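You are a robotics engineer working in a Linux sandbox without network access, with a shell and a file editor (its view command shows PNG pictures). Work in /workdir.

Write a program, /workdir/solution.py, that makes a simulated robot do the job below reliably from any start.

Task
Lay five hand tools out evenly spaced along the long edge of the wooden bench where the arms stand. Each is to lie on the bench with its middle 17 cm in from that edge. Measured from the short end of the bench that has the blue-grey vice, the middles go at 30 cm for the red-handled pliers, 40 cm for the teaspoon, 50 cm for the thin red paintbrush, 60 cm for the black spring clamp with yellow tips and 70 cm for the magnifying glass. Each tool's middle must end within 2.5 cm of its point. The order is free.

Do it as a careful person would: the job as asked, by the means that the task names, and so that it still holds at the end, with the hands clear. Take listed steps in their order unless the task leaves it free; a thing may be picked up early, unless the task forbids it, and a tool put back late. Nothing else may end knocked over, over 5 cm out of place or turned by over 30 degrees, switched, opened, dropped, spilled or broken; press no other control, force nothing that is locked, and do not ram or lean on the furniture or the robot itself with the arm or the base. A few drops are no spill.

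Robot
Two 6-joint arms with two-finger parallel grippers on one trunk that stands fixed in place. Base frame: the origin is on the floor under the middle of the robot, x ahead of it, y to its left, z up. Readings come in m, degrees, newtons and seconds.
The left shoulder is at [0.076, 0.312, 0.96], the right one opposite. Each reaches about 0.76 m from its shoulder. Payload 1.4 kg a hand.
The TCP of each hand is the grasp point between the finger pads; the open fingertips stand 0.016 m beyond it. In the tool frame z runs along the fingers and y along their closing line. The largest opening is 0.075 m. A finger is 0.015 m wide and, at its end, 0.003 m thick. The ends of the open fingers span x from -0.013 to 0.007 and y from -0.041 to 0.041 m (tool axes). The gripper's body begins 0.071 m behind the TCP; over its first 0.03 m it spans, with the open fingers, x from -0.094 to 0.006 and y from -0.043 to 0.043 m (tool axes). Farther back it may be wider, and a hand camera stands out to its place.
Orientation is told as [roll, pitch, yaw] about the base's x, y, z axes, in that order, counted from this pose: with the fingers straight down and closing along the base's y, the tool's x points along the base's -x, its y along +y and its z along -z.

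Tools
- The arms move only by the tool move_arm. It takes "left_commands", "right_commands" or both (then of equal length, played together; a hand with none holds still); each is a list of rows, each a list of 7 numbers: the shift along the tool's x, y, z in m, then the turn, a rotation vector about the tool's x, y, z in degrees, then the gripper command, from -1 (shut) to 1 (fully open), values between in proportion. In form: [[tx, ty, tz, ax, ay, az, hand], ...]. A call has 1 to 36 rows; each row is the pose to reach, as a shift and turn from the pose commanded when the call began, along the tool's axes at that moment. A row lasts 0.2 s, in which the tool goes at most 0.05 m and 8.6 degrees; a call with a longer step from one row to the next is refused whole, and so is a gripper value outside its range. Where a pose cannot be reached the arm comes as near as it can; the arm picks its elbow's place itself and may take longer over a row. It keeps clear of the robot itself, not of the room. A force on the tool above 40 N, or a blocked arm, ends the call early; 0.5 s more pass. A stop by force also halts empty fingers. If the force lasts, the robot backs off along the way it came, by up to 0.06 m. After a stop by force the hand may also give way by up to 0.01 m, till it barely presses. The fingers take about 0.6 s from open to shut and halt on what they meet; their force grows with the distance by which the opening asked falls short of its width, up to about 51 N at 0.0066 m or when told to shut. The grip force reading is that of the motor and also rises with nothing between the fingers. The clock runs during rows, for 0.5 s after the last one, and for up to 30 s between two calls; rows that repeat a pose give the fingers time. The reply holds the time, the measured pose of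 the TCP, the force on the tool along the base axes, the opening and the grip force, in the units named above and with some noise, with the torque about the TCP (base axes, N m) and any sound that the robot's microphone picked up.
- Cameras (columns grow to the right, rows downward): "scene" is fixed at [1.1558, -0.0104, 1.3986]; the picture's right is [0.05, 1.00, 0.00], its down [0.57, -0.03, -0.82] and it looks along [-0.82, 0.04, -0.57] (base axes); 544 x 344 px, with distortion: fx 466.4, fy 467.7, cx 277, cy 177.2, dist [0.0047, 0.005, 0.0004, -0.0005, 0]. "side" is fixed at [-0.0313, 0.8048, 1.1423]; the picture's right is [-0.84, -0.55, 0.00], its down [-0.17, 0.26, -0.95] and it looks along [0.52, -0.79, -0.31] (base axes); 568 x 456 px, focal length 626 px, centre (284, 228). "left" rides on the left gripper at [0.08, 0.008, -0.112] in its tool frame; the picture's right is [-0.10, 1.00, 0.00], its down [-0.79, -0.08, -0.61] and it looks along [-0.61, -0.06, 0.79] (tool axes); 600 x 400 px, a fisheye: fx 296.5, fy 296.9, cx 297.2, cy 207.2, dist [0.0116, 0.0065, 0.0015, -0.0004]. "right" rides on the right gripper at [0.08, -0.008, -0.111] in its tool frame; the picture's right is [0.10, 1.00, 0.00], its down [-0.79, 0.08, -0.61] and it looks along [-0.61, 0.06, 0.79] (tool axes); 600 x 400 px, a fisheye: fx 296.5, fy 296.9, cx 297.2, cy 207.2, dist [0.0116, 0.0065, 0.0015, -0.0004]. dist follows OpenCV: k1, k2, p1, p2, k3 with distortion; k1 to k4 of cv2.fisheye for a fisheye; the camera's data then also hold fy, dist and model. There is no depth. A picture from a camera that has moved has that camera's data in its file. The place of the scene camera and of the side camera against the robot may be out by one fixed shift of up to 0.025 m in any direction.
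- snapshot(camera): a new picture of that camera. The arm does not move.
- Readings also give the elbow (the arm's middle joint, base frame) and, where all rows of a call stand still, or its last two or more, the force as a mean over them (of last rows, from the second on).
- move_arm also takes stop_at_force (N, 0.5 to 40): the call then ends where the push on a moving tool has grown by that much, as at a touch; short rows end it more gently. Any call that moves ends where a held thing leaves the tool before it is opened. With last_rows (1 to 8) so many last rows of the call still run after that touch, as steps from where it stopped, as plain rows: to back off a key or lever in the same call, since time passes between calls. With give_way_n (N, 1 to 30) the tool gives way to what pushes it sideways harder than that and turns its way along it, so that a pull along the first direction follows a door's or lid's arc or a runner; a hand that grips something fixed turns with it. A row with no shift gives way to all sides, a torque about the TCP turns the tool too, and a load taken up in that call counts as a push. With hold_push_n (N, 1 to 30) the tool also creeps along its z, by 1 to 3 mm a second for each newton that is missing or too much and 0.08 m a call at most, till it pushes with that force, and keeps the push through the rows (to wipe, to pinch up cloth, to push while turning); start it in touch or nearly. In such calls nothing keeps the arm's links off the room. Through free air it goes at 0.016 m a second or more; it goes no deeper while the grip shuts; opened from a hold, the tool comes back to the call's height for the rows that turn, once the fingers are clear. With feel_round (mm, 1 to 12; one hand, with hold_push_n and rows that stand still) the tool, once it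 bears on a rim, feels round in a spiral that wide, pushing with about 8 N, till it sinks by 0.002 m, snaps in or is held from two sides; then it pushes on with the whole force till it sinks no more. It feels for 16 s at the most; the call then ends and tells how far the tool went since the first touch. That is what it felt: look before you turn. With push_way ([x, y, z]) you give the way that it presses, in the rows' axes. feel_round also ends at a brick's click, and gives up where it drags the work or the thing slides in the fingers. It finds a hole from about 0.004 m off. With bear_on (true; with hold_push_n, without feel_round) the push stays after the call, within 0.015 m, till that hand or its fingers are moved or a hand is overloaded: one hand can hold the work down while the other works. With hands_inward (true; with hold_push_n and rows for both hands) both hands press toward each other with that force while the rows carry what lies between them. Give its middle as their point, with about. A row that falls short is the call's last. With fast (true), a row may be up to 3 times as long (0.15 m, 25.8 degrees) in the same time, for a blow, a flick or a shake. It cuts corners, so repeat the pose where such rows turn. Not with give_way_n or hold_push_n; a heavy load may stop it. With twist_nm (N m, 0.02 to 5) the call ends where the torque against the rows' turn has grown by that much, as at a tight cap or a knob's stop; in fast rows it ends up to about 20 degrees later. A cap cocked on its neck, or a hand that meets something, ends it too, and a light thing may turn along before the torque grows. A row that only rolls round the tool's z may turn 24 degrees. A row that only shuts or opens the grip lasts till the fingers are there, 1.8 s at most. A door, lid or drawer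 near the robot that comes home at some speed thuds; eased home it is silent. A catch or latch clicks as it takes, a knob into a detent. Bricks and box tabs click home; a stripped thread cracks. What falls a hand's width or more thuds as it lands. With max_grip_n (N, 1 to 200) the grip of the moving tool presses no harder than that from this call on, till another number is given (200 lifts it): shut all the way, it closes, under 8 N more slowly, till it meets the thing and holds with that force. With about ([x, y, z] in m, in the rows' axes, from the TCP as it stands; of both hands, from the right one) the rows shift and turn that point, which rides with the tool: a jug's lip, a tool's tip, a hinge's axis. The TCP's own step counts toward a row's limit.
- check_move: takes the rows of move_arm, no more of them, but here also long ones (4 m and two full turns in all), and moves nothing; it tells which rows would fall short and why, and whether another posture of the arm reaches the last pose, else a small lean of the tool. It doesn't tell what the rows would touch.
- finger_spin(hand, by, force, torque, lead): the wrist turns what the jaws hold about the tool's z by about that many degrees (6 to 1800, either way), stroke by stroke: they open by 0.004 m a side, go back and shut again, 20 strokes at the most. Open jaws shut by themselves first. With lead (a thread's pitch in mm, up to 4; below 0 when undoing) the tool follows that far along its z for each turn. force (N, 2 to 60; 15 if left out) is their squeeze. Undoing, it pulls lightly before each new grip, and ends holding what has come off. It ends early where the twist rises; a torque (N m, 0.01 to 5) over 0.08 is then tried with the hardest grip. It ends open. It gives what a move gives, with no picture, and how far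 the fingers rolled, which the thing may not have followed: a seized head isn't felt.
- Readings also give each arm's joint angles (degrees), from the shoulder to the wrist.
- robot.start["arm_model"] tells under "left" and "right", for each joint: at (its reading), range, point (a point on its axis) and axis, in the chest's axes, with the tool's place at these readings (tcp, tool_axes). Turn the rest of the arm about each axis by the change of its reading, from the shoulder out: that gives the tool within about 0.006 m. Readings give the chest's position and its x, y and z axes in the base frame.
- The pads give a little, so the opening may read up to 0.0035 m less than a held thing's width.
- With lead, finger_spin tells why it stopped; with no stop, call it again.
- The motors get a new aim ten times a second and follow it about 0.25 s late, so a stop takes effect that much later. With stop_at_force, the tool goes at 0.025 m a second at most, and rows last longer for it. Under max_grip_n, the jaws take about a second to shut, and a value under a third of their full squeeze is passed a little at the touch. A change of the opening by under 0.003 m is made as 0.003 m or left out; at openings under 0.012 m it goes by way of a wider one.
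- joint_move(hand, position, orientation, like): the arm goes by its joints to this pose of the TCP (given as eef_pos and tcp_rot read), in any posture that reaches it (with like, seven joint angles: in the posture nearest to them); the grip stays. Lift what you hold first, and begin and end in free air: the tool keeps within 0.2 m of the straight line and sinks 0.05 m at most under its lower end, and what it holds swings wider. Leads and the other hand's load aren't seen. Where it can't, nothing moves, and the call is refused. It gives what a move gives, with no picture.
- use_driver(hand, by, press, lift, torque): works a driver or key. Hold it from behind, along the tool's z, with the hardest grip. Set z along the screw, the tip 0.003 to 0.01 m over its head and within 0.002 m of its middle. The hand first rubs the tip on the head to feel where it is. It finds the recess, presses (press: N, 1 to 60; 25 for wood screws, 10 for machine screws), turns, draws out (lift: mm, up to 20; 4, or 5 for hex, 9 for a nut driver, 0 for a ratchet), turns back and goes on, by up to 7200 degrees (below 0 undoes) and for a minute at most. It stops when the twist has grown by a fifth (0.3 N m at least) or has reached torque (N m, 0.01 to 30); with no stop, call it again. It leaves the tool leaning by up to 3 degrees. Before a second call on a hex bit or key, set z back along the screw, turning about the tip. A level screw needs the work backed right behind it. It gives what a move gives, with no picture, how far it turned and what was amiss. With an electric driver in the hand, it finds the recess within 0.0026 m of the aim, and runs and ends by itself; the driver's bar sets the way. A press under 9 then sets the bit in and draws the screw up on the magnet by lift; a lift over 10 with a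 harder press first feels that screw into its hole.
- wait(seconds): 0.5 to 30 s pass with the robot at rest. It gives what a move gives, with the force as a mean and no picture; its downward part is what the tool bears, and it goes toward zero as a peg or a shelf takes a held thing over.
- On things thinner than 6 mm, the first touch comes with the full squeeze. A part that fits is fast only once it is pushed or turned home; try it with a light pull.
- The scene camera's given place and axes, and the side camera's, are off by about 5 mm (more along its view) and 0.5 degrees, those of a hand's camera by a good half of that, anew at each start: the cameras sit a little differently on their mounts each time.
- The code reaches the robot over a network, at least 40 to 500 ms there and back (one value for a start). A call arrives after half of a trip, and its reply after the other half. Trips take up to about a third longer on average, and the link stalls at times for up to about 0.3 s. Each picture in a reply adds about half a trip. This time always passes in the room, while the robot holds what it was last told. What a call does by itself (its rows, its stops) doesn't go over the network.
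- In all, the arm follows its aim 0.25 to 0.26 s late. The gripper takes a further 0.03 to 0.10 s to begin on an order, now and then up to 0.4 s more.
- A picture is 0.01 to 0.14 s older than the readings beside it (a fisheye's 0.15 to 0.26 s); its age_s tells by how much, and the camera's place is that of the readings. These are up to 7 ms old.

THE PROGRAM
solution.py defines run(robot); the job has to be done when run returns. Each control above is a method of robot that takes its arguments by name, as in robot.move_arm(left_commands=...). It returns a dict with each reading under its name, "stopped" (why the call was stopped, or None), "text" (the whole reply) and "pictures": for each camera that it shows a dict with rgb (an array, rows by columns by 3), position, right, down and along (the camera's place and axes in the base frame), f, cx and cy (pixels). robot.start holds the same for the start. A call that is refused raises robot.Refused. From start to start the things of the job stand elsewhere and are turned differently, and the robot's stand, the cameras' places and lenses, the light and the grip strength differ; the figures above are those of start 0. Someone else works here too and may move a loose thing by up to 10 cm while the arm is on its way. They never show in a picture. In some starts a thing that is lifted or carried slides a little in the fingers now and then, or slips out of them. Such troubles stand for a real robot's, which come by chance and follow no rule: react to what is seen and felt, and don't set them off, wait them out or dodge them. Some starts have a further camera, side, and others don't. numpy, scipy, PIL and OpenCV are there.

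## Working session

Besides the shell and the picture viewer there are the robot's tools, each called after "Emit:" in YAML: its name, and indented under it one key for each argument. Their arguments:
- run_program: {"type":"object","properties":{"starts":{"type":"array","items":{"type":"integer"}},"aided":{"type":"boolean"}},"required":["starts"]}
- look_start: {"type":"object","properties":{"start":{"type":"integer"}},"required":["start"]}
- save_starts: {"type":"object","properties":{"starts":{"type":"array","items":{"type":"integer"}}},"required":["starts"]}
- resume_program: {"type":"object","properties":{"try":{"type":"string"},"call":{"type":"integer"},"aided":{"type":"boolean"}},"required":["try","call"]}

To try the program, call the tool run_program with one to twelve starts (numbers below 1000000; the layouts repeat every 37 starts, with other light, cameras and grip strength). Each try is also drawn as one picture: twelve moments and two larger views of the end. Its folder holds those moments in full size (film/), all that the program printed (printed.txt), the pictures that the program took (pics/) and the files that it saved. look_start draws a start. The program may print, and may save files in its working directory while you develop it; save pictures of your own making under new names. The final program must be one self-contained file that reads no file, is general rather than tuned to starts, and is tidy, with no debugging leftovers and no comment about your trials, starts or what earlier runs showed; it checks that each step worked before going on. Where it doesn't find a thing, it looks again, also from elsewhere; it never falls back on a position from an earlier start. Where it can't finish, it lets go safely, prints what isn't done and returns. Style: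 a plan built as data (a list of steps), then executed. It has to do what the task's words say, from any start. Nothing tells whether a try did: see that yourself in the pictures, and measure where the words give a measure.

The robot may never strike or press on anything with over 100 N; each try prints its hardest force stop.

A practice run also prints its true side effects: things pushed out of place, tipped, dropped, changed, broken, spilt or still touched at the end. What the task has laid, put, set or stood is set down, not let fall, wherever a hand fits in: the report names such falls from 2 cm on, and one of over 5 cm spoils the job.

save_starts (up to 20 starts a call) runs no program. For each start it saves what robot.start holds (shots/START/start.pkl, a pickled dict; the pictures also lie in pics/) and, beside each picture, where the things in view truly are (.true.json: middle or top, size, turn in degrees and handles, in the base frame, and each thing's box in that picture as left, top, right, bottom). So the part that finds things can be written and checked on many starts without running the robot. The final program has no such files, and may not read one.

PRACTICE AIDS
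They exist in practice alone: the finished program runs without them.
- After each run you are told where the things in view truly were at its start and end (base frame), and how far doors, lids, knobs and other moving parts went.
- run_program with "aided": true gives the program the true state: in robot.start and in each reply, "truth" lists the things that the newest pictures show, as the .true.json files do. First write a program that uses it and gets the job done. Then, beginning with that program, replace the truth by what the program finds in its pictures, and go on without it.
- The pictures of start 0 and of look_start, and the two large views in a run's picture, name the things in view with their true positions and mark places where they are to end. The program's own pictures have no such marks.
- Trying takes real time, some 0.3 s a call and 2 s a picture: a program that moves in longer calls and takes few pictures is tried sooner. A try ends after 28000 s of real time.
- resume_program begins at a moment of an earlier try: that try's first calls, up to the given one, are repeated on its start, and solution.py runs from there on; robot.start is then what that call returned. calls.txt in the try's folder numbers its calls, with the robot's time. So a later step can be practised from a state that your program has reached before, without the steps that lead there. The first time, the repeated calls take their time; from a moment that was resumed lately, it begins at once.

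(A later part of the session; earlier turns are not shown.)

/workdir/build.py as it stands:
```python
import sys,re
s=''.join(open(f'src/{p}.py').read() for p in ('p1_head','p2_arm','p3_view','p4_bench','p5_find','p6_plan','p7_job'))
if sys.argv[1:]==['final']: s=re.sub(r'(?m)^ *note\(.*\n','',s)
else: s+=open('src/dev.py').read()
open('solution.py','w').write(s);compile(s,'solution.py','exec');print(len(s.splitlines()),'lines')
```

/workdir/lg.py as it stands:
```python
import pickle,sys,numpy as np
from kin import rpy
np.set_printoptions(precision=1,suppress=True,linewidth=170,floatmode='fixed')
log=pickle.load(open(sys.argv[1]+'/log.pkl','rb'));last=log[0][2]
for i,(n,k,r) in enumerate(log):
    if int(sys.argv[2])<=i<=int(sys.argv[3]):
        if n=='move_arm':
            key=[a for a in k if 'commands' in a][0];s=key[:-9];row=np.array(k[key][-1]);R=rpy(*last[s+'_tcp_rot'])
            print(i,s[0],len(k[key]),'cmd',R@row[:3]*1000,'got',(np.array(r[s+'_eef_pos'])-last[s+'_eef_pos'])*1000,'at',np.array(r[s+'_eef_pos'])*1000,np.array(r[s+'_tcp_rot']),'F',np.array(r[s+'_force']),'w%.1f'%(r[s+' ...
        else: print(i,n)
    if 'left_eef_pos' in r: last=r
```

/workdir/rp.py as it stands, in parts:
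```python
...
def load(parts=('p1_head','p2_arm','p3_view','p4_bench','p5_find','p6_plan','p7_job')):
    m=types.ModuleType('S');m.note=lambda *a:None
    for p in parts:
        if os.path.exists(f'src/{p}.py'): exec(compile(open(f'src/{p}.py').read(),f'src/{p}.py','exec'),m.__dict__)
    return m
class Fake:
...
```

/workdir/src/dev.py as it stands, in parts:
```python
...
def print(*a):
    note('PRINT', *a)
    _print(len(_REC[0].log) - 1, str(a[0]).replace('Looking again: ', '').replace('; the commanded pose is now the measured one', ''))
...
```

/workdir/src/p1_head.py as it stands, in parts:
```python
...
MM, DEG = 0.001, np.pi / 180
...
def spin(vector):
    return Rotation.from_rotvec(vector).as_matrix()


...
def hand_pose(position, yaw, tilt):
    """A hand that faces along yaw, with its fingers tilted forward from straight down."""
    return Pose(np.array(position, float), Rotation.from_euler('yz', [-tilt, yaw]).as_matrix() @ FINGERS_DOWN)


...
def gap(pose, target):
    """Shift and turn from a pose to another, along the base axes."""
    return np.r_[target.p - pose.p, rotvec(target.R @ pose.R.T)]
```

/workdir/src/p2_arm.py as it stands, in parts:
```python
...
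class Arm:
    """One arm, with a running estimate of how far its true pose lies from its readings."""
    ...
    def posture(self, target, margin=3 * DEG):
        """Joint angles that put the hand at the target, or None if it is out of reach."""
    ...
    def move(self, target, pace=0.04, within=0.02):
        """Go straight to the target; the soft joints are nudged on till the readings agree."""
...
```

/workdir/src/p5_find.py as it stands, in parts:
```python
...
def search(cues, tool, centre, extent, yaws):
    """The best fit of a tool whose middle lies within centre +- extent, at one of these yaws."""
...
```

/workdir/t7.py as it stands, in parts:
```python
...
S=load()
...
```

View /workdir/v/a.png

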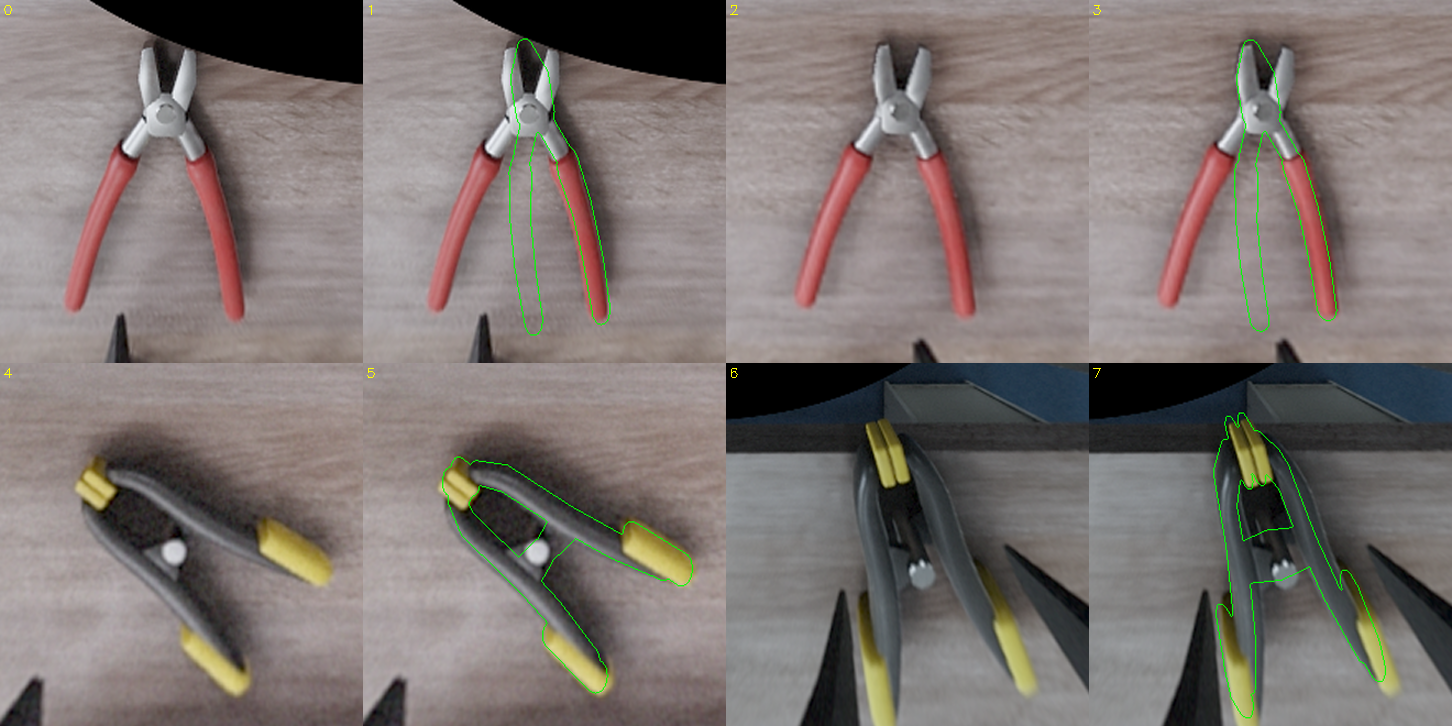

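```bash
cd /workdir && python - <<'E'
import pickle,numpy as np
log=pickle.load(open('runs/011_start6/log.pkl','rb'))
print(log[0][2]['arm_model']['right']['range'])
for i in (120,121,123,124,125,126,127,128,129):
    r=log[i][2]; print(i,r['t'],r['right_joint angles'],r['right_elbow'],r['right_moment'],[ (t['centre'],t['yaw']) for t in r.get('truth',[]) if 'clamp' in t['name']], r['text'].split('chest axes')[1][55:300].strip())
print(log[127][1])
E
python lg.py runs/011_start6 150 172; grep -A8 '149 plan' runs/011_start6/notes.txt | cut -c1-150
```

```text
[[-148.0, 173.0], [-88.0, 118.0], [0.0, 0.0], [2.0, 175.0], [-88.0, 88.0], [2.0, 178.0], [-118.0, 118.0]]
120 155.1 [36.2, 10.0, 0.0, 142.2, 4.5, 99.1, 20.1] [0.113, -0.261, 1.2201] [-0.05, 0.0, -0.04] [([0.336, -0.145, 0.763], -165.0)] 
121 156.1 [36.0, 10.1, 0.0, 141.6, 4.2, 98.5, 19.7] [0.1142, -0.2609, 1.2199] [-0.01, 0.01, -0.03] [([0.336, -0.145, 0.763], -165.0)] 
123 158.0 [36.1, 12.7, 0.0, 141.7, 0.5, 98.5, 20.2] [0.123, -0.2541, 1.218] [-0.07, 0.08, 0.02] [([0.336, -0.145, 0.763], -165.0)] 
124 159.2 [36.2, 14.9, 0.0, 142.5, -1.9, 98.5, 20.6] [0.131, -0.248, 1.2148] [-0.03, 0.07, 0.05] [([0.336, -0.145, 0.763], -165.0)] 
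125 160.2 [36.3, 15.2, 0.0, 142.9, -2.4, 98.8, 20.9] [0.1319, -0.247, 1.215] [-0.02, 0.07, 0.02] [([0.336, -0.145, 0.763], -165.0)] 
126 161.0 [36.3, 15.3, 0.0, 142.9, -2.3, 98.8, 20.9] [0.1319, -0.247, 1.215] [-0.03, 0.06, 0.03] [([0.336, -0.145, 0.763], -165.0)] 
127 161.8 [36.3, 15.3, 0.0, 142.9, -2.1, 98.8, 20.9] [0.1319, -0.247, 1.215] [0.05, -0.04, 0.0] [([0.336, -0.145, 0.763], -165.0)] 
128 163.4 [36.3, 5.2, 0.0, 139.2, 12.3, 98.9, 21.0] [0.0959, -0.2741, 1.2229] [0.03, 0.01, 0.04] [([0.336, -0.145, 0.763], -165.0)] 
129 165.8 [-18.5, -4.9, 0.0, 109.2, 72.7, 87.1, -17.2] [0.058, -0.299, 1.2232] [-0.05, -0.07, -0.01] [([0.336, -0.145, 0.763], -165.0)] 
{'right_commands': [[-0.005520199287951053, 0.0002048881640157146, -0.011496898307520285, 0.0006274736014360482, 0.0021517511154352646, -0.0004285823354289069, 1.0], [-0.011040398575902105, 0.0004097763280314292, -0.02299379661504057, 0.0012549472028720965, 0.004303502230870529, -0.0008571646708578138, 1.0], [-0.01656059786385316, 0.0006146644920471438, -0.034490694922560856, 0.0018824208043081447, 0.006455253346305794, -0.0012857470062867208, 1.0], [-0.02208079715180421, 0.0008195526560628584, -0.04598759323008114, 0.002509894405744193, 0.008607004461741058, -0.0017143293417156277, 1.0], [-0.02208079715180421, 0.0008195526560628584, -0.04598759323008114, 0.002509894405744193, 0.008607004461741058, -0.0017143293417156277, 1.0]]}
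150 r 8 cmd [  -9.2  238.1 -145.2] got [ -10.6  239.8 -142.5] at [ 262.4 -140.2  834.8] [  0.4 -25.4  12.6] F [-0.7 -1.1  2.0] w75.0 
151 snapshot
152 r 4 cmd [ 43.5   3.9 -38.4] got [ 38.7   0.7 -42.3] at [ 301.1 -139.5  792.5] [  0.3 -25.0  14.9] F [-4.1 -2.5  2.1] w75.0 
153 r 2 cmd [4.8 3.2 3.9] got [5.1 2.8 3.3] at [ 306.2 -136.7  795.8] [  0.6 -25.7  15.1] F [-1.1 -1.1 -1.6] w75.0 
154 snapshot
155 r 3 cmd [ -0.5   0.5 -12.0] got [ 2.4  2.7 -9.0] at [ 308.6 -134.0  786.8] [  0.9 -25.7  15.3] F [-1.4 -1.1  1.7] w75.0 
156 r 2 cmd [ -1.9  -1.1 -11.7] got [ -0.3   0.3 -10.3] at [ 308.3 -133.7  776.5] [  1.0 -25.9  15.3] F [ 0.6 -0.6  2.3] w75.0 
157 r 2 cmd [-1.7 -1.3 -6.6] got [-2.4 -2.1 -7.1] at [ 305.9 -135.8  769.4] [  0.8 -25.6  15.3] F [0.5 0.5 0.8] w75.0 
158 r 1 cmd [-0.3 -0.0 -3.0] got [ 0.2  0.4 -2.2] at [ 306.1 -135.4  767.2] [  0.8 -25.6  15.3] F [0.3 0.4 1.9] w75.0 
159 r 1 cmd [-0.4 -0.3 -3.0] got [-0.5 -0.4 -3.6] at [ 305.6 -135.8  763.6] [  0.9 -25.4  14.9] F [-0.2  1.0  1.7] w75.0 
160 r 1 cmd [-0.0  0.0 -3.0] got [ 0.1 -0.1 -0.4] at [ 305.7 -135.9  763.2] [  0.9 -25.5  14.9] F [-1.3  0.1  7.2] w74.9 
161 r 1 cmd [ 0.0  0.0 -3.0] got [-0.1  0.2 -0.3] at [ 305.6 -135.7  762.9] [  0.9 -25.6  14.9] F [-3.8  0.1 10.6] w74.9 
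162 r 4 cmd [0.0 0.0 0.0] got [ 0.5 -0.2 -0.1] at [ 306.1 -135.9  762.8] [  0.7 -25.9  15.1] F [-2.4 -1.7 11.5] w55.9 
163 r 5 cmd [-0.1 -0.1 36.5] got [-4.9 -3.8 23.8] at [ 301.2 -139.7  786.6] [  0.2 -24.4  15.3] F [ 0.6  0.3 -3.8] w55.9 
164 r 3 cmd [ 4.8  3.7 12.7] got [ 2.3  2.5 11.9] at [ 303.5 -137.2  798.5] [  0.9 -25.4  14.9] F [ 1.1 -0.3 -4.0] w55.9 
165 r 9 cmd [ 77.3 131.0   2.1] got [ 79.4 132.0  10.8] at [382.9  -5.2 809.3] [  0.8 -25.9  -0.6] F [-2.9 -3.8  0.6] w55.9 
166 r 2 cmd [-2.1 -1.0 -8.7] got [-1.1 -0.4 -7.1] at [381.8  -5.6 802.2] [  0.0 -25.9  -0.1] F [-1.2 -1.1  0.2] w55.9 
167 r 3 cmd [39.0 -0.4 -1.5] got [38.3  0.9 -1.3] at [420.1  -4.7 800.9] [  0.2 -26.3  -0.9] F [-5.0 -2.8  0.3] w55.9 
168 r 3 cmd [  0.5  -0.8 -12.0] got [ -1.7  -2.2 -12.6] at [418.4  -6.9 788.3] [ -0.5 -25.3  -0.2] F [-2.7 -1.8  1.7] w55.9 
169 r 2 cmd [  1.5   0.6 -11.0] got [ 3.4  2.5 -9.5] at [421.8  -4.4 778.8] [  0.0 -25.7  -0.5] F [-1.4  0.2  0.7] w55.9 
170 r 2 cmd [-0.5 -0.9 -6.2] got [ 0.3 -0.2 -5.3] at [422.1  -4.6 773.5] [  0.7 -25.7  -0.4] F [-1.3  0.8  1.1] w55.9 
171 r 1 cmd [-0.7 -0.8 -3.6] got [-0.4  0.4 -3.8] at [421.7  -4.2 769.7] [  0.6 -25.7  -0.3] F [-1.2  0.5  0.3] w55.9 
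172 r 1 cmd [-0.4 -1.0 -3.0] got [-0.5 -1.2 -2.7] at [421.2  -5.4 767.0] [  0.7 -25.7  -0.3] F [ 2.3  2.8 -0.2] w55.9 
149 plan spri r a-32 t28 o75 ->(170.0 589.5 0.0) c1.0 | magn r a5 t28 o44 ->(165.0 700.0 0.0) c1.1
151 sight spring s0.51 v0.93 (55.0 712.4 15.7) (50.1 710.4 12.9) true (50.5 714.5 15.0) z13.0 tilt 1
154 sight spring s0.45 v0.92 (54.5 711.9 15.7) (55.0 712.4 15.7) true (50.5 714.5 15.0) z13.0 tilt 1
161 touch True [0.2 0.1 1.5]
162 width 55.9 50.8
164 width 55.9 50.8
167 width 55.9 50.8
175 touch True [0.1 0.6 0.4]
175 width 55.9 50.8
```

```bash
cd /workdir && python - <<'E'
import pickle,numpy as np
log=pickle.load(open('runs/011_start6/log.pkl','rb'))
r=log[127][2];print(r['text'][-400:],r['stopped'],{k:v for k,v in r.items() if k not in('text','truth','pictures')})
import glob
for p in glob.glob('runs/0[01][1567]_*/log.pkl'):
    log=pickle.load(open(p,'rb'))
    for i,(n,k,r) in enumerate(log):
        if n=='move_arm':
            tail=r['text'].split('chest axes')[1].split('\n',1)[1:] 
            if tail and 'held thing' not in tail[0]: print(p,i,r['stopped'],tail[0][:200])
E
sed -n 124,130p runs/011_start6/calls.txt
```

```text
 angles: [36.3, 15.3, 0.0, 142.9, -2.1, 98.8, 20.9]
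right_elbow: [0.1319, -0.247, 1.215]
right hand out of reach, approached as far as the arm can: row 1 (row 1: the arm would meet the robot's body; short by 0.009 m and 0.0 degrees)
right joints allow a turn about the tool's z of: [0.0, -150.0]
chest position: [-0.0001, -0.0001, 0.96]
chest axes: [[1.0, 0.0, 0.0], [0.0, 1.0, 0.0], [0.0, 0.0, 1.0]] None {'stopped': None, 't': 161.8, 'left_eef_pos': [0.2681, 0.3811, 0.9788], 'left_tcp_rot': [-0.2, -6.9, 1.1], 'left_force': [-1.4, -1.4, -1.8], 'left_moment': [0.04, 0.0, 0.03], 'left_gripper_width': 0.0371, 'left_grasp_force': 0.1, 'left_joint angles': [-19.5, -7.6, 0.0, 111.2, 69.9, 87.7, -18.3], 'left_elbow': [0.046, 0.2949, 1.222], 'right_eef_pos': [0.3048, -0.1324, 0.7728], 'right_tcp_rot': [0.9, -25.4, 13.3], 'right_force': [1.0, -1.2, -3.0], 'right_moment': [0.05, -0.04, 0.0], 'right_gripper_width': 0.075, 'right_grasp_force': 0.0, 'right_joint angles': [36.3, 15.3, 0.0, 142.9, -2.1, 98.8, 20.9], 'right_elbow': [0.1319, -0.247, 1.215], 'right hand out of reach, approached as far as the arm can': "row 1 (row 1: the arm would meet the robot's body; short by 0.009 m and 0.0 degrees)", "right joints allow a turn about the tool's z of": [0.0, -150.0], 'chest position': [-0.0001, -0.0001, 0.96], 'chest axes': [[1.0, 0.0, 0.0], [0.0, 1.0, 0.0], [0.0, 0.0, 1.0]]}
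124 159.2 s move_arm
125 160.2 s move_arm
126 161.0 s move_arm
127 161.8 s move_arm
128 163.4 s move_arm
129 165.8 s move_arm
130 167.4 s move_arm
```

```bash
cd /workdir && python - <<'E'
import pickle,numpy as np,glob
for p in sorted(glob.glob('runs/0[01][14567]_*/log.pkl')):
    log=pickle.load(open(p,'rb'))
    for i,(n,k,r) in enumerate(log):
        for a,b in r.items():
            if 'out of reach' in a:
                s=a.split()[0];print(p[5:-8],i,s[0],r[s+'_eef_pos'],r[s+'_tcp_rot'],b[:130])
E
```

```text
011_start6 125 r [0.3061, -0.1316, 0.7733] [1.0, -25.7, 13.2] row 2 (row 2: the arm would meet the robot's body; short by 0.004 m and 0.0 degrees)
011_start6 126 r [0.3055, -0.1319, 0.7729] [1.0, -25.6, 13.3] row 1 (row 1: the arm would meet the robot's body; short by 0.005 m and 0.0 degrees)
011_start6 127 r [0.3048, -0.1324, 0.7728] [0.9, -25.4, 13.3] row 1 (row 1: the arm would meet the robot's body; short by 0.009 m and 0.0 degrees)
```

```bash
cd /workdir && cat src/p1_head.py src/p2_arm.py > solution.py && cat >> solution.py <<'E'
def run(robot):
    import pickle
    out=[]
    for side in ('right','left'):
      arm=Arm(robot,side);arm.move(hand_pose((0.27,arm.sign*0.38,0.98),0,5*DEG))
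      for tilt in (10,22,28,40):
        for yaw in (-90,-45,0,45,90) if side=='right' else (0,45):
          for y in (0.35,0.25,0.15,0.05,-0.05):
            xs=np.arange(0.44,0.17,-0.01);rows=[]
            for x in xs:
                sh,tu=gap(arm.reading,hand_pose((x,arm.sign*y,0.765),yaw*DEG,tilt*DEG)).reshape(2,3)@arm.reading.R
                rows.append([*map(float,np.r_[sh,np.degrees(tu)]),1])
            r=robot.check_move(**{side+'_commands':rows})
            out.append((side,tilt,yaw,y,r))
    pickle.dump((robot.start['arm_model'],out),open('probe.pkl','wb'))
    raise SystemExit
E
```

```text
(no output)
```

Emit:
run_program:
  starts: [6]
  aided: true

```text
start 6: the program ran to its end; ended at 17 s after 142 calls; force stops 0; side effects: none; picture: runs/012_start6/film.png
truly, at the start (base frame, m): pliers middle [0.454, 0.25, 0.758], turned 160.0 degrees; bare bench strip top [0.405, -0.2, 0.75], turned 90.0 degrees; teaspoon middle [0.419, 0.133, 0.757], turned -165.0 degrees; flux brush middle [0.371, -0.036, 0.753], turned 160.0 degrees; spring clamp middle [0.336, -0.145, 0.763], turned -165.0 degrees; magnifying glass middle [0.361, -0.318, 0.759], turned -145.0 degrees; butane can middle [0.58, 0.25, 0.833], turned 90.0 degrees; ring cone middle [0.6, 0.35, 0.789], turned 90.0 degrees; lilac case lid middle [0.622, -0.046, 0.822], turned to -0.0 degrees (shut 0.0, open 105.0); lilac case middle [0.622, -0.046, 0.784], turned 90.0 degrees; steel heat shield middle [0.639, -0.195, 0.785], turned 90.0 degrees
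truly, at the end (base frame, m): pliers middle [0.454, 0.25, 0.758], turned 160.0 degrees; bare bench strip top [0.405, -0.2, 0.75], turned 90.0 degrees; teaspoon middle [0.419, 0.133, 0.757], turned -165.0 degrees; flux brush middle [0.371, -0.036, 0.753], turned 160.0 degrees; spring clamp middle [0.336, -0.145, 0.763], turned -165.0 degrees; magnifying glass middle [0.361, -0.318, 0.759], turned -145.0 degrees; butane can middle [0.58, 0.25, 0.833], turned 90.0 degrees; ring cone middle [0.6, 0.35, 0.789], turned 90.0 degrees; brush pot middle [0.61, -0.58, 0.792], turned 90.0 degrees; quench bowl middle [0.655, -0.325, 0.773], turned 90.0 degrees
truly, parts that move: lilac case lid turns from 0 (shut) to 105 (open) degrees: -0 at the start, -0 to -0 on the way, -0 at the end
```

```bash
cd /workdir && python build.py; python - <<'E'
import pickle,numpy as np,re
m,out=pickle.load(open('runs/012_start6/probe.pkl','rb'))
print(out[53][4]['text'][:1500]);print(out[53][4].keys());print(m['right'])
E
```

```text
1125 lines
right hand would fall short: row 1, 2, 3, 4, 5, 6, 7, 8, 9, 10, 11, 12, 13, 14, 15, 16, 17, 18, 19, 20, 21, 22, 23, 24, 25, 26, 27 (row 1: joint 6 at its end (1 is at the shoulder); short by 0.04 m and 9.0 degrees; no clear posture reaches the last pose from here)
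dict_keys(['stopped', 'text', 'right hand would fall short', 'truth', 'pictures'])
{'at': [43.11, 14.74, 0.0, 88.77, 76.27, 90.34, 42.94], 'range': [[-148.0, 173.0], [-88.0, 118.0], [0.0, 0.0], [2.0, 175.0], [-88.0, 88.0], [2.0, 178.0], [-118.0, 118.0]], 'point': [[0.06, -0.3, -0.0409], [0.0746, -0.2863, 0.0], [0.0746, -0.2863, 0.0], [0.1236, -0.2404, 0.2553], [0.3078, -0.068, 0.2564], [0.3368, -0.0409, 0.1826], [0.3082, -0.0679, 0.1471]], 'axis': [[0.0, 0.0, 1.0], [-0.6834, 0.73, 0.0], [0.0, 0.0, 0.0], [-0.6834, 0.73, 0.0], [-0.6834, 0.73, 0.0], [-0.73, -0.6834, -0.004], [0.0069, -0.0016, -1.0]], 'slides': [False, False, False, False, False, False, False], 'tcp': [0.2651, -0.0682, 0.0158], 'tool_axes': [[-1.0, -0.0029, -0.0069], [-0.0029, 1.0, -0.0016], [0.0069, -0.0016, -1.0]]}
```

```bash
cd /workdir && cat > t22.py <<'E'
from t8 import *
import re
m,out=pickle.load(open('runs/012_start6/probe.pkl','rb'))
log=pickle.load(open('runs/011_start6/log.pkl','rb'));f=Fake(log);A={s:S.Arm(f,s) for s in('left','right')}
xs=np.arange(0.44,0.17,-0.01)
def pivots(a,j):
    R,t,P=np.eye(3),np.zeros(3),[]
    for turn,p in zip(S.spin(a.axes*(j-a.zero)[:,None]),a.pivots):
        P.append(R@p+t);t,R=t+R@(p-turn@p),R@turn
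    return np.array(P)
last=None
for side,tilt,yaw,y,r in out:
    t=r['text'];g=re.search(r'\(row (\d+): ([^;]*);',t);a=A[side]
    mine=[a.posture(S.hand_pose((x,a.sign*y,.765),yaw*S.DEG,tilt*S.DEG),0) for x in xs]
    if g and 'body' in g[2]:
        k=int(g[1])-1;j=mine[k]
        print(side[0],tilt,yaw,y,'x%.2f'%xs[k],*((pivots(a,j)[2:]*100).round().astype(int) if j is not None else []))
    elif g and mine[int(g[1])-1] is not None: print('   other',side,tilt,yaw,y,g[0])
E
python t22.py
```

```text
r 10 -90 0.35 x0.21 [  8 -31 122] [ 21 -36 101] [ 25 -38  94] [ 21 -37  90]
r 10 -90 0.25 x0.22 [  9 -29 122] [ 22 -26 101] [ 26 -26  93] [ 22 -27  90]
r 10 -45 0.35 x0.24 [ 11 -32 122] [ 24 -36 101] [ 29 -37  94] [ 25 -36  90]
r 10 -45 0.25 x0.24 [ 11 -29 122] [ 24 -26 101] [ 29 -25  94] [ 25 -26  90]
r 10 -45 0.15 x0.24 [ 13 -25 122] [ 25 -16 101] [ 28 -14  94] [ 25 -16  90]
r 10 -45 0.05 x0.24 [ 15 -19 120] [ 25  -6 101] [27 -3 94] [25 -6 90]
r 10 -45 -0.05 x0.24 [ 15 -13 116] [ 25   4 101] [27  7 93] [25  4 90]
r 10 0 0.35 x0.26 [ 13 -32 122] [ 26 -35 101] [ 31 -36  94] [ 28 -35  90]
r 10 0 0.25 x0.26 [ 13 -28 122] [ 26 -25 101] [ 31 -24  94] [ 28 -25  90]
r 10 0 0.15 x0.26 [ 14 -24 121] [ 27 -16 101] [ 31 -13  94] [ 28 -15  90]
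r 10 0 0.05 x0.26 [ 16 -19 119] [ 27  -6 101] [30 -2 94] [28 -5 90]
r 10 0 -0.05 x0.26 [ 16 -13 116] [ 27   4 101] [30  8 94] [28  5 90]
r 10 45 0.35 x0.23 [ 10 -31 122] [ 23 -34 101] [ 28 -35  94] [ 24 -34  90]
r 10 45 0.25 x0.23 [ 10 -29 122] [ 23 -24 101] [ 28 -23  94] [ 24 -24  90]
r 10 45 0.15 x0.23 [ 12 -24 122] [ 23 -15 101] [ 27 -11  94] [ 24 -14  90]
r 10 45 0.05 x0.23 [ 14 -19 120] [ 23  -5 101] [26 -1 94] [24 -4 90]
r 10 45 -0.05 x0.23 [ 14 -13 116] [ 23   5 101] [26  9 94] [24  6 90]
r 10 90 0.35 x0.22 [  9 -31 122] [ 22 -34 101] [ 26 -34  93] [ 22 -33  90]
r 10 90 0.25 x0.22 [  9 -29 122] [ 22 -24 101] [ 26 -22  94] [ 22 -23  90]
r 10 90 0.15 x0.22 [ 11 -24 122] [ 21 -14 101] [ 25 -11  94] [ 22 -13  90]
r 10 90 0.05 x0.22 [ 13 -19 120] [ 21  -4 101] [24  0 94] [22 -3 90]
r 10 90 -0.05 x0.22 [ 14 -13 116] [ 22   5 101] [24 10 94] [22  7 90]
r 22 -90 0.35 x0.22 [  8 -30 122] [ 21 -33 101] [ 26 -34  94] [ 22 -34  90]
r 22 -90 0.25 x0.22 [ 11 -28 122] [ 23 -22 101] [ 26 -21  93] [ 22 -24  90]
r 22 -45 0.35 x0.26 [ 10 -31 122] [ 22 -33 101] [ 28 -34  95] [ 25 -34  90]
r 22 -45 0.25 x0.27 [ 11 -28 122] [ 24 -24 101] [ 29 -22  94] [ 26 -24  90]
r 22 -45 0.15 x0.27 [ 14 -23 121] [ 25 -14 101] [ 28 -11  94] [ 26 -14  90]
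r 22 -45 0.05 x0.27 [ 15 -18 119] [ 26  -3 101] [28  0 93] [26 -4 90]
r 22 -45 -0.05 x0.27 [ 16 -12 114] [ 26   7 101] [27 10 93] [26  6 90]
r 22 0 0.35 x0.29 [ 12 -31 122] [ 24 -34 100] [ 30 -36  95] [ 28 -35  90]
r 22 0 0.25 x0.29 [ 12 -29 122] [ 24 -26 100] [ 30 -24  95] [ 28 -25  90]
r 22 0 0.15 x0.29 [ 13 -25 121] [ 25 -16 101] [ 30 -13  95] [ 28 -15  90]
r 22 0 0.05 x0.29 [ 15 -19 120] [ 26  -6 101] [29 -2 95] [28 -5 90]
r 22 0 -0.05 x0.29 [ 16 -14 116] [ 26   4 101] [29  8 94] [28  5 90]
r 22 45 0.35 x0.24 [  9 -31 122] [ 21 -36 101] [ 26 -38  94] [ 23 -36  90]
r 22 45 0.25 x0.25 [  9 -29 122] [ 21 -27 101] [ 27 -26  95] [ 24 -26  90]
r 22 45 0.15 x0.25 [ 11 -26 122] [ 21 -18 100] [ 26 -14  95] [ 24 -16  90]
r 22 45 0.05 x0.25 [ 13 -21 121] [ 22  -9 100] [26 -4 95] [24 -6 90]
r 22 45 -0.05 x0.25 [ 14 -15 118] [ 22   1 100] [25  7 95] [24  4 90]
r 22 90 0.35 x0.22 [ 11 -32 122] [ 23 -38 101] [ 26 -39  93] [ 22 -36  90]
r 22 90 0.25 x0.22 [  8 -30 122] [ 21 -27 101] [ 26 -26  94] [ 22 -26  90]
r 22 90 0.15 x0.22 [ 10 -27 122] [ 21 -18 101] [ 25 -15  95] [ 22 -16  90]
r 22 90 0.05 x0.22 [ 12 -21 121] [ 21  -9 101] [24 -4 95] [22 -6 90]
r 22 90 -0.05 x0.22 [ 13 -16 118] [ 21   1 101] [24  6 95] [22  4 90]
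r 28 -90 0.35 x0.22 [  9 -30 122] [ 22 -31 101] [ 26 -31  93] [ 22 -33  90]
r 28 -45 0.35 x0.27 [ 10 -30 122] [ 21 -32 100] [ 28 -33  95] [ 25 -33  90]
r 28 -45 0.25 x0.27 [ 11 -28 122] [ 23 -23 101] [ 28 -21  94] [ 25 -23  90]
r 28 -45 0.15 x0.27 [ 14 -23 121] [ 24 -12 101] [27 -9 93] [ 25 -13  90]
r 28 -45 0.05 x0.27 [ 15 -17 118] [ 25  -2 101] [26  1 93] [25 -3 90]
r 28 -45 -0.05 x0.27 [ 15 -10 114] [ 25   9 101] [26 11 93] [25  7 90]
r 28 0 0.35 x0.30 [ 11 -31 122] [ 23 -34 100] [ 29 -36  95] [ 28 -35  90]
r 28 0 0.25 x0.30 [ 11 -29 122] [ 23 -26 100] [ 29 -24  95] [ 28 -25  90]
r 28 0 0.15 x0.30 [ 13 -25 121] [ 24 -17 100] [ 29 -13  95] [ 28 -15  90]
r 28 0 0.05 x0.30 [ 15 -19 120] [ 25  -7 100] [28 -2 95] [28 -5 90]
r 28 0 -0.05 x0.30 [ 15 -14 116] [ 25   3 100] [28  8 94] [28  5 90]
r 28 45 0.35 x0.24 [  9 -31 122] [ 20 -37 101] [ 25 -40  94] [ 22 -37  90]
r 28 45 0.25 x0.26 [  9 -30 122] [ 20 -28 100] [ 27 -27  95] [ 24 -27  90]
r 28 45 0.15 x0.26 [ 11 -27 122] [ 20 -20 100] [ 26 -16  95] [ 24 -17  90]
r 28 45 0.05 x0.26 [ 13 -21 121] [ 21 -11 100] [25 -5 95] [24 -7 90]
r 28 45 -0.05 x0.26 [ 14 -16 118] [ 22  -1 100] [25  5 95] [24  3 90]
r 28 90 0.25 x0.22 [  9 -30 122] [ 22 -29 101] [ 26 -29  93] [ 22 -27  90]
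r 28 90 0.15 x0.22 [ 10 -27 122] [ 20 -20 100] [ 25 -17  94] [ 22 -17  90]
r 28 90 0.05 x0.22 [ 12 -22 121] [ 20 -11 100] [24 -6 95] [22 -7 90]
r 28 90 -0.05 x0.22 [ 13 -17 119] [ 21  -2 100] [24  4 95] [22  3 90]
r 40 -90 0.35 x0.22 [ 12 -29 122] [ 23 -28  99] [ 26 -27  92] [ 22 -30  89]
r 40 -45 0.35 x0.28 [ 11 -30 122] [ 19 -30  98] [ 26 -30  94] [ 24 -31  89]
r 40 -45 0.25 x0.28 [ 12 -26 122] [ 22 -21  99] [ 26 -18  93] [ 24 -21  89]
r 40 -45 0.15 x0.28 [ 14 -20 120] [23 -9 99] [25 -7 92] [ 24 -11  89]
r 40 -45 0.05 x0.28 [ 15 -14 117] [24  2 99] [25  4 91] [24 -1 89]
   other right 40 -45 -0.05 (row 8: the arm would meet the other arm;
r 40 0 0.35 x0.31 [ 12 -32 122] [ 19 -34  98] [ 27 -36  95] [ 26 -35  89]
r 40 0 0.25 x0.31 [ 12 -28 122] [ 19 -26  98] [ 27 -24  95] [ 26 -25  89]
r 40 0 0.15 x0.31 [ 13 -24 121] [ 21 -18  98] [ 26 -13  94] [ 26 -15  89]
r 40 0 0.05 x0.31 [ 14 -19 120] [22 -8 99] [26 -2 94] [26 -5 89]
r 40 0 -0.05 x0.31 [ 14 -13 117] [23  3 99] [25  8 93] [26  5 89]
r 40 45 0.35 x0.23 [  9 -33 122] [ 17 -40  99] [ 21 -43  92] [ 19 -39  89]
r 40 45 0.25 x0.26 [  9 -30 122] [ 17 -30  98] [ 24 -30  94] [ 22 -29  89]
r 40 45 0.15 x0.26 [ 11 -27 122] [ 17 -23  98] [ 23 -18  95] [ 22 -19  89]
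r 40 45 0.05 x0.26 [ 12 -22 121] [ 18 -14  98] [23 -8 95] [22 -9 89]
r 40 45 -0.05 x0.26 [ 13 -17 119] [19 -4 98] [22  3 95] [22  1 89]
r 40 90 0.25 x0.22 [ 12 -31 122] [ 23 -32  99] [ 26 -33  92] [ 22 -30  89]
r 40 90 0.15 x0.22 [ 11 -28 122] [ 20 -23  99] [ 25 -21  93] [ 22 -20  89]
r 40 90 0.05 x0.22 [ 12 -23 121] [ 19 -15  98] [ 24 -10  94] [ 22 -10  89]
r 40 90 -0.05 x0.22 [ 13 -18 119] [20 -6 98] [24  0 94] [22  0 89]
l 10 0 0.35 x0.27 [ 13  32 122] [ 27  35 101] [32 36 94] [29 35 90]
l 10 0 0.25 x0.27 [ 13  28 122] [ 27  25 101] [32 24 94] [29 25 90]
l 10 0 0.15 x0.27 [ 15  24 121] [ 28  16 101] [32 13 94] [29 15 90]
l 10 0 0.05 x0.27 [ 16  19 119] [ 28   6 101] [31  2 94] [29  5 90]
l 10 0 -0.05 x0.27 [ 17  13 115] [ 28  -4 101] [31 -8 94] [29 -5 90]
l 10 45 0.35 x0.25 [ 12  32 122] [ 25  36 101] [30 37 94] [26 36 90]
l 10 45 0.25 x0.25 [ 12  29 122] [ 25  26 101] [30 25 94] [26 26 90]
l 10 45 0.15 x0.25 [ 14  25 121] [ 26  16 101] [29 14 94] [26 16 90]
l 10 45 0.05 x0.25 [ 15  19 119] [ 26   6 101] [29  3 94] [26  6 90]
l 10 45 -0.05 x0.25 [ 16  13 116] [ 26  -4 101] [28 -7 93] [26 -4 90]
l 22 0 0.35 x0.30 [ 12  31 122] [ 25  34 100] [31 36 95] [29 35 90]
l 22 0 0.25 x0.30 [ 12  29 122] [ 25  26 100] [31 24 95] [29 25 90]
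l 22 0 0.15 x0.30 [ 14  24 121] [ 26  16 101] [31 13 95] [29 15 90]
l 22 0 0.05 x0.30 [ 15  19 119] [ 27   6 101] [30  2 95] [29  5 90]
l 22 0 -0.05 x0.30 [ 16  13 116] [ 27  -4 101] [30 -8 94] [29 -5 90]
l 22 45 0.35 x0.27 [ 11  31 122] [ 23  33 101] [29 34 95] [26 34 90]
l 22 45 0.25 x0.27 [ 11  28 122] [ 24  24 101] [29 22 94] [26 24 90]
l 22 45 0.15 x0.27 [ 14  23 121] [ 25  14 101] [28 11 94] [26 14 90]
l 22 45 0.05 x0.27 [ 15  18 119] [ 26   3 101] [28  0 93] [26  4 90]
l 22 45 -0.05 x0.27 [ 16  12 114] [ 26  -7 101] [ 27 -10  93] [26 -6 90]
l 28 0 0.35 x0.30 [ 11  31 122] [ 23  34 100] [29 36 95] [28 35 90]
l 28 0 0.25 x0.30 [ 11  29 122] [ 23  26 100] [29 24 95] [28 25 90]
l 28 0 0.15 x0.30 [ 13  25 121] [ 24  17 100] [29 13 95] [28 15 90]
l 28 0 0.05 x0.30 [ 15  19 120] [ 25   7 100] [28  2 94] [28  5 90]
l 28 0 -0.05 x0.31 [ 16  14 116] [ 26  -3 100] [29 -8 94] [29 -5 90]
l 28 45 0.35 x0.27 [ 10  30 122] [ 21  32 100] [28 33 95] [25 33 90]
l 28 45 0.25 x0.27 [ 11  28 122] [ 23  23 101] [28 21 94] [25 23 90]
l 28 45 0.15 x0.27 [ 14  23 121] [ 24  12 101] [27  9 93] [25 13 90]
l 28 45 0.05 x0.27 [ 15  17 118] [ 25   2 101] [26 -1 93] [25  3 90]
l 28 45 -0.05 x0.28 [ 16  10 113] [ 26  -9 101] [ 27 -11  93] [26 -7 90]
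l 40 0 0.35 x0.31 [ 12  32 122] [19 34 98] [27 36 95] [26 35 89]
l 40 0 0.25 x0.31 [ 12  28 122] [19 26 98] [27 24 95] [26 25 89]
l 40 0 0.15 x0.31 [ 13  24 121] [21 18 98] [26 13 94] [26 15 89]
l 40 0 0.05 x0.31 [ 14  19 120] [22  8 99] [26  2 94] [26  5 89]
l 40 0 -0.05 x0.31 [ 14  13 117] [22 -3 99] [25 -8 93] [26 -5 89]
l 40 45 0.35 x0.28 [ 11  30 122] [19 30 98] [26 30 94] [24 31 89]
l 40 45 0.25 x0.28 [ 12  26 122] [22 21 99] [26 18 93] [24 21 89]
l 40 45 0.15 x0.28 [ 14  20 120] [23  9 99] [25  7 92] [24 11 89]
l 40 45 0.05 x0.28 [ 15  14 117] [24 -2 99] [25 -4 91] [24  1 89]
l 40 45 -0.05 x0.28
```

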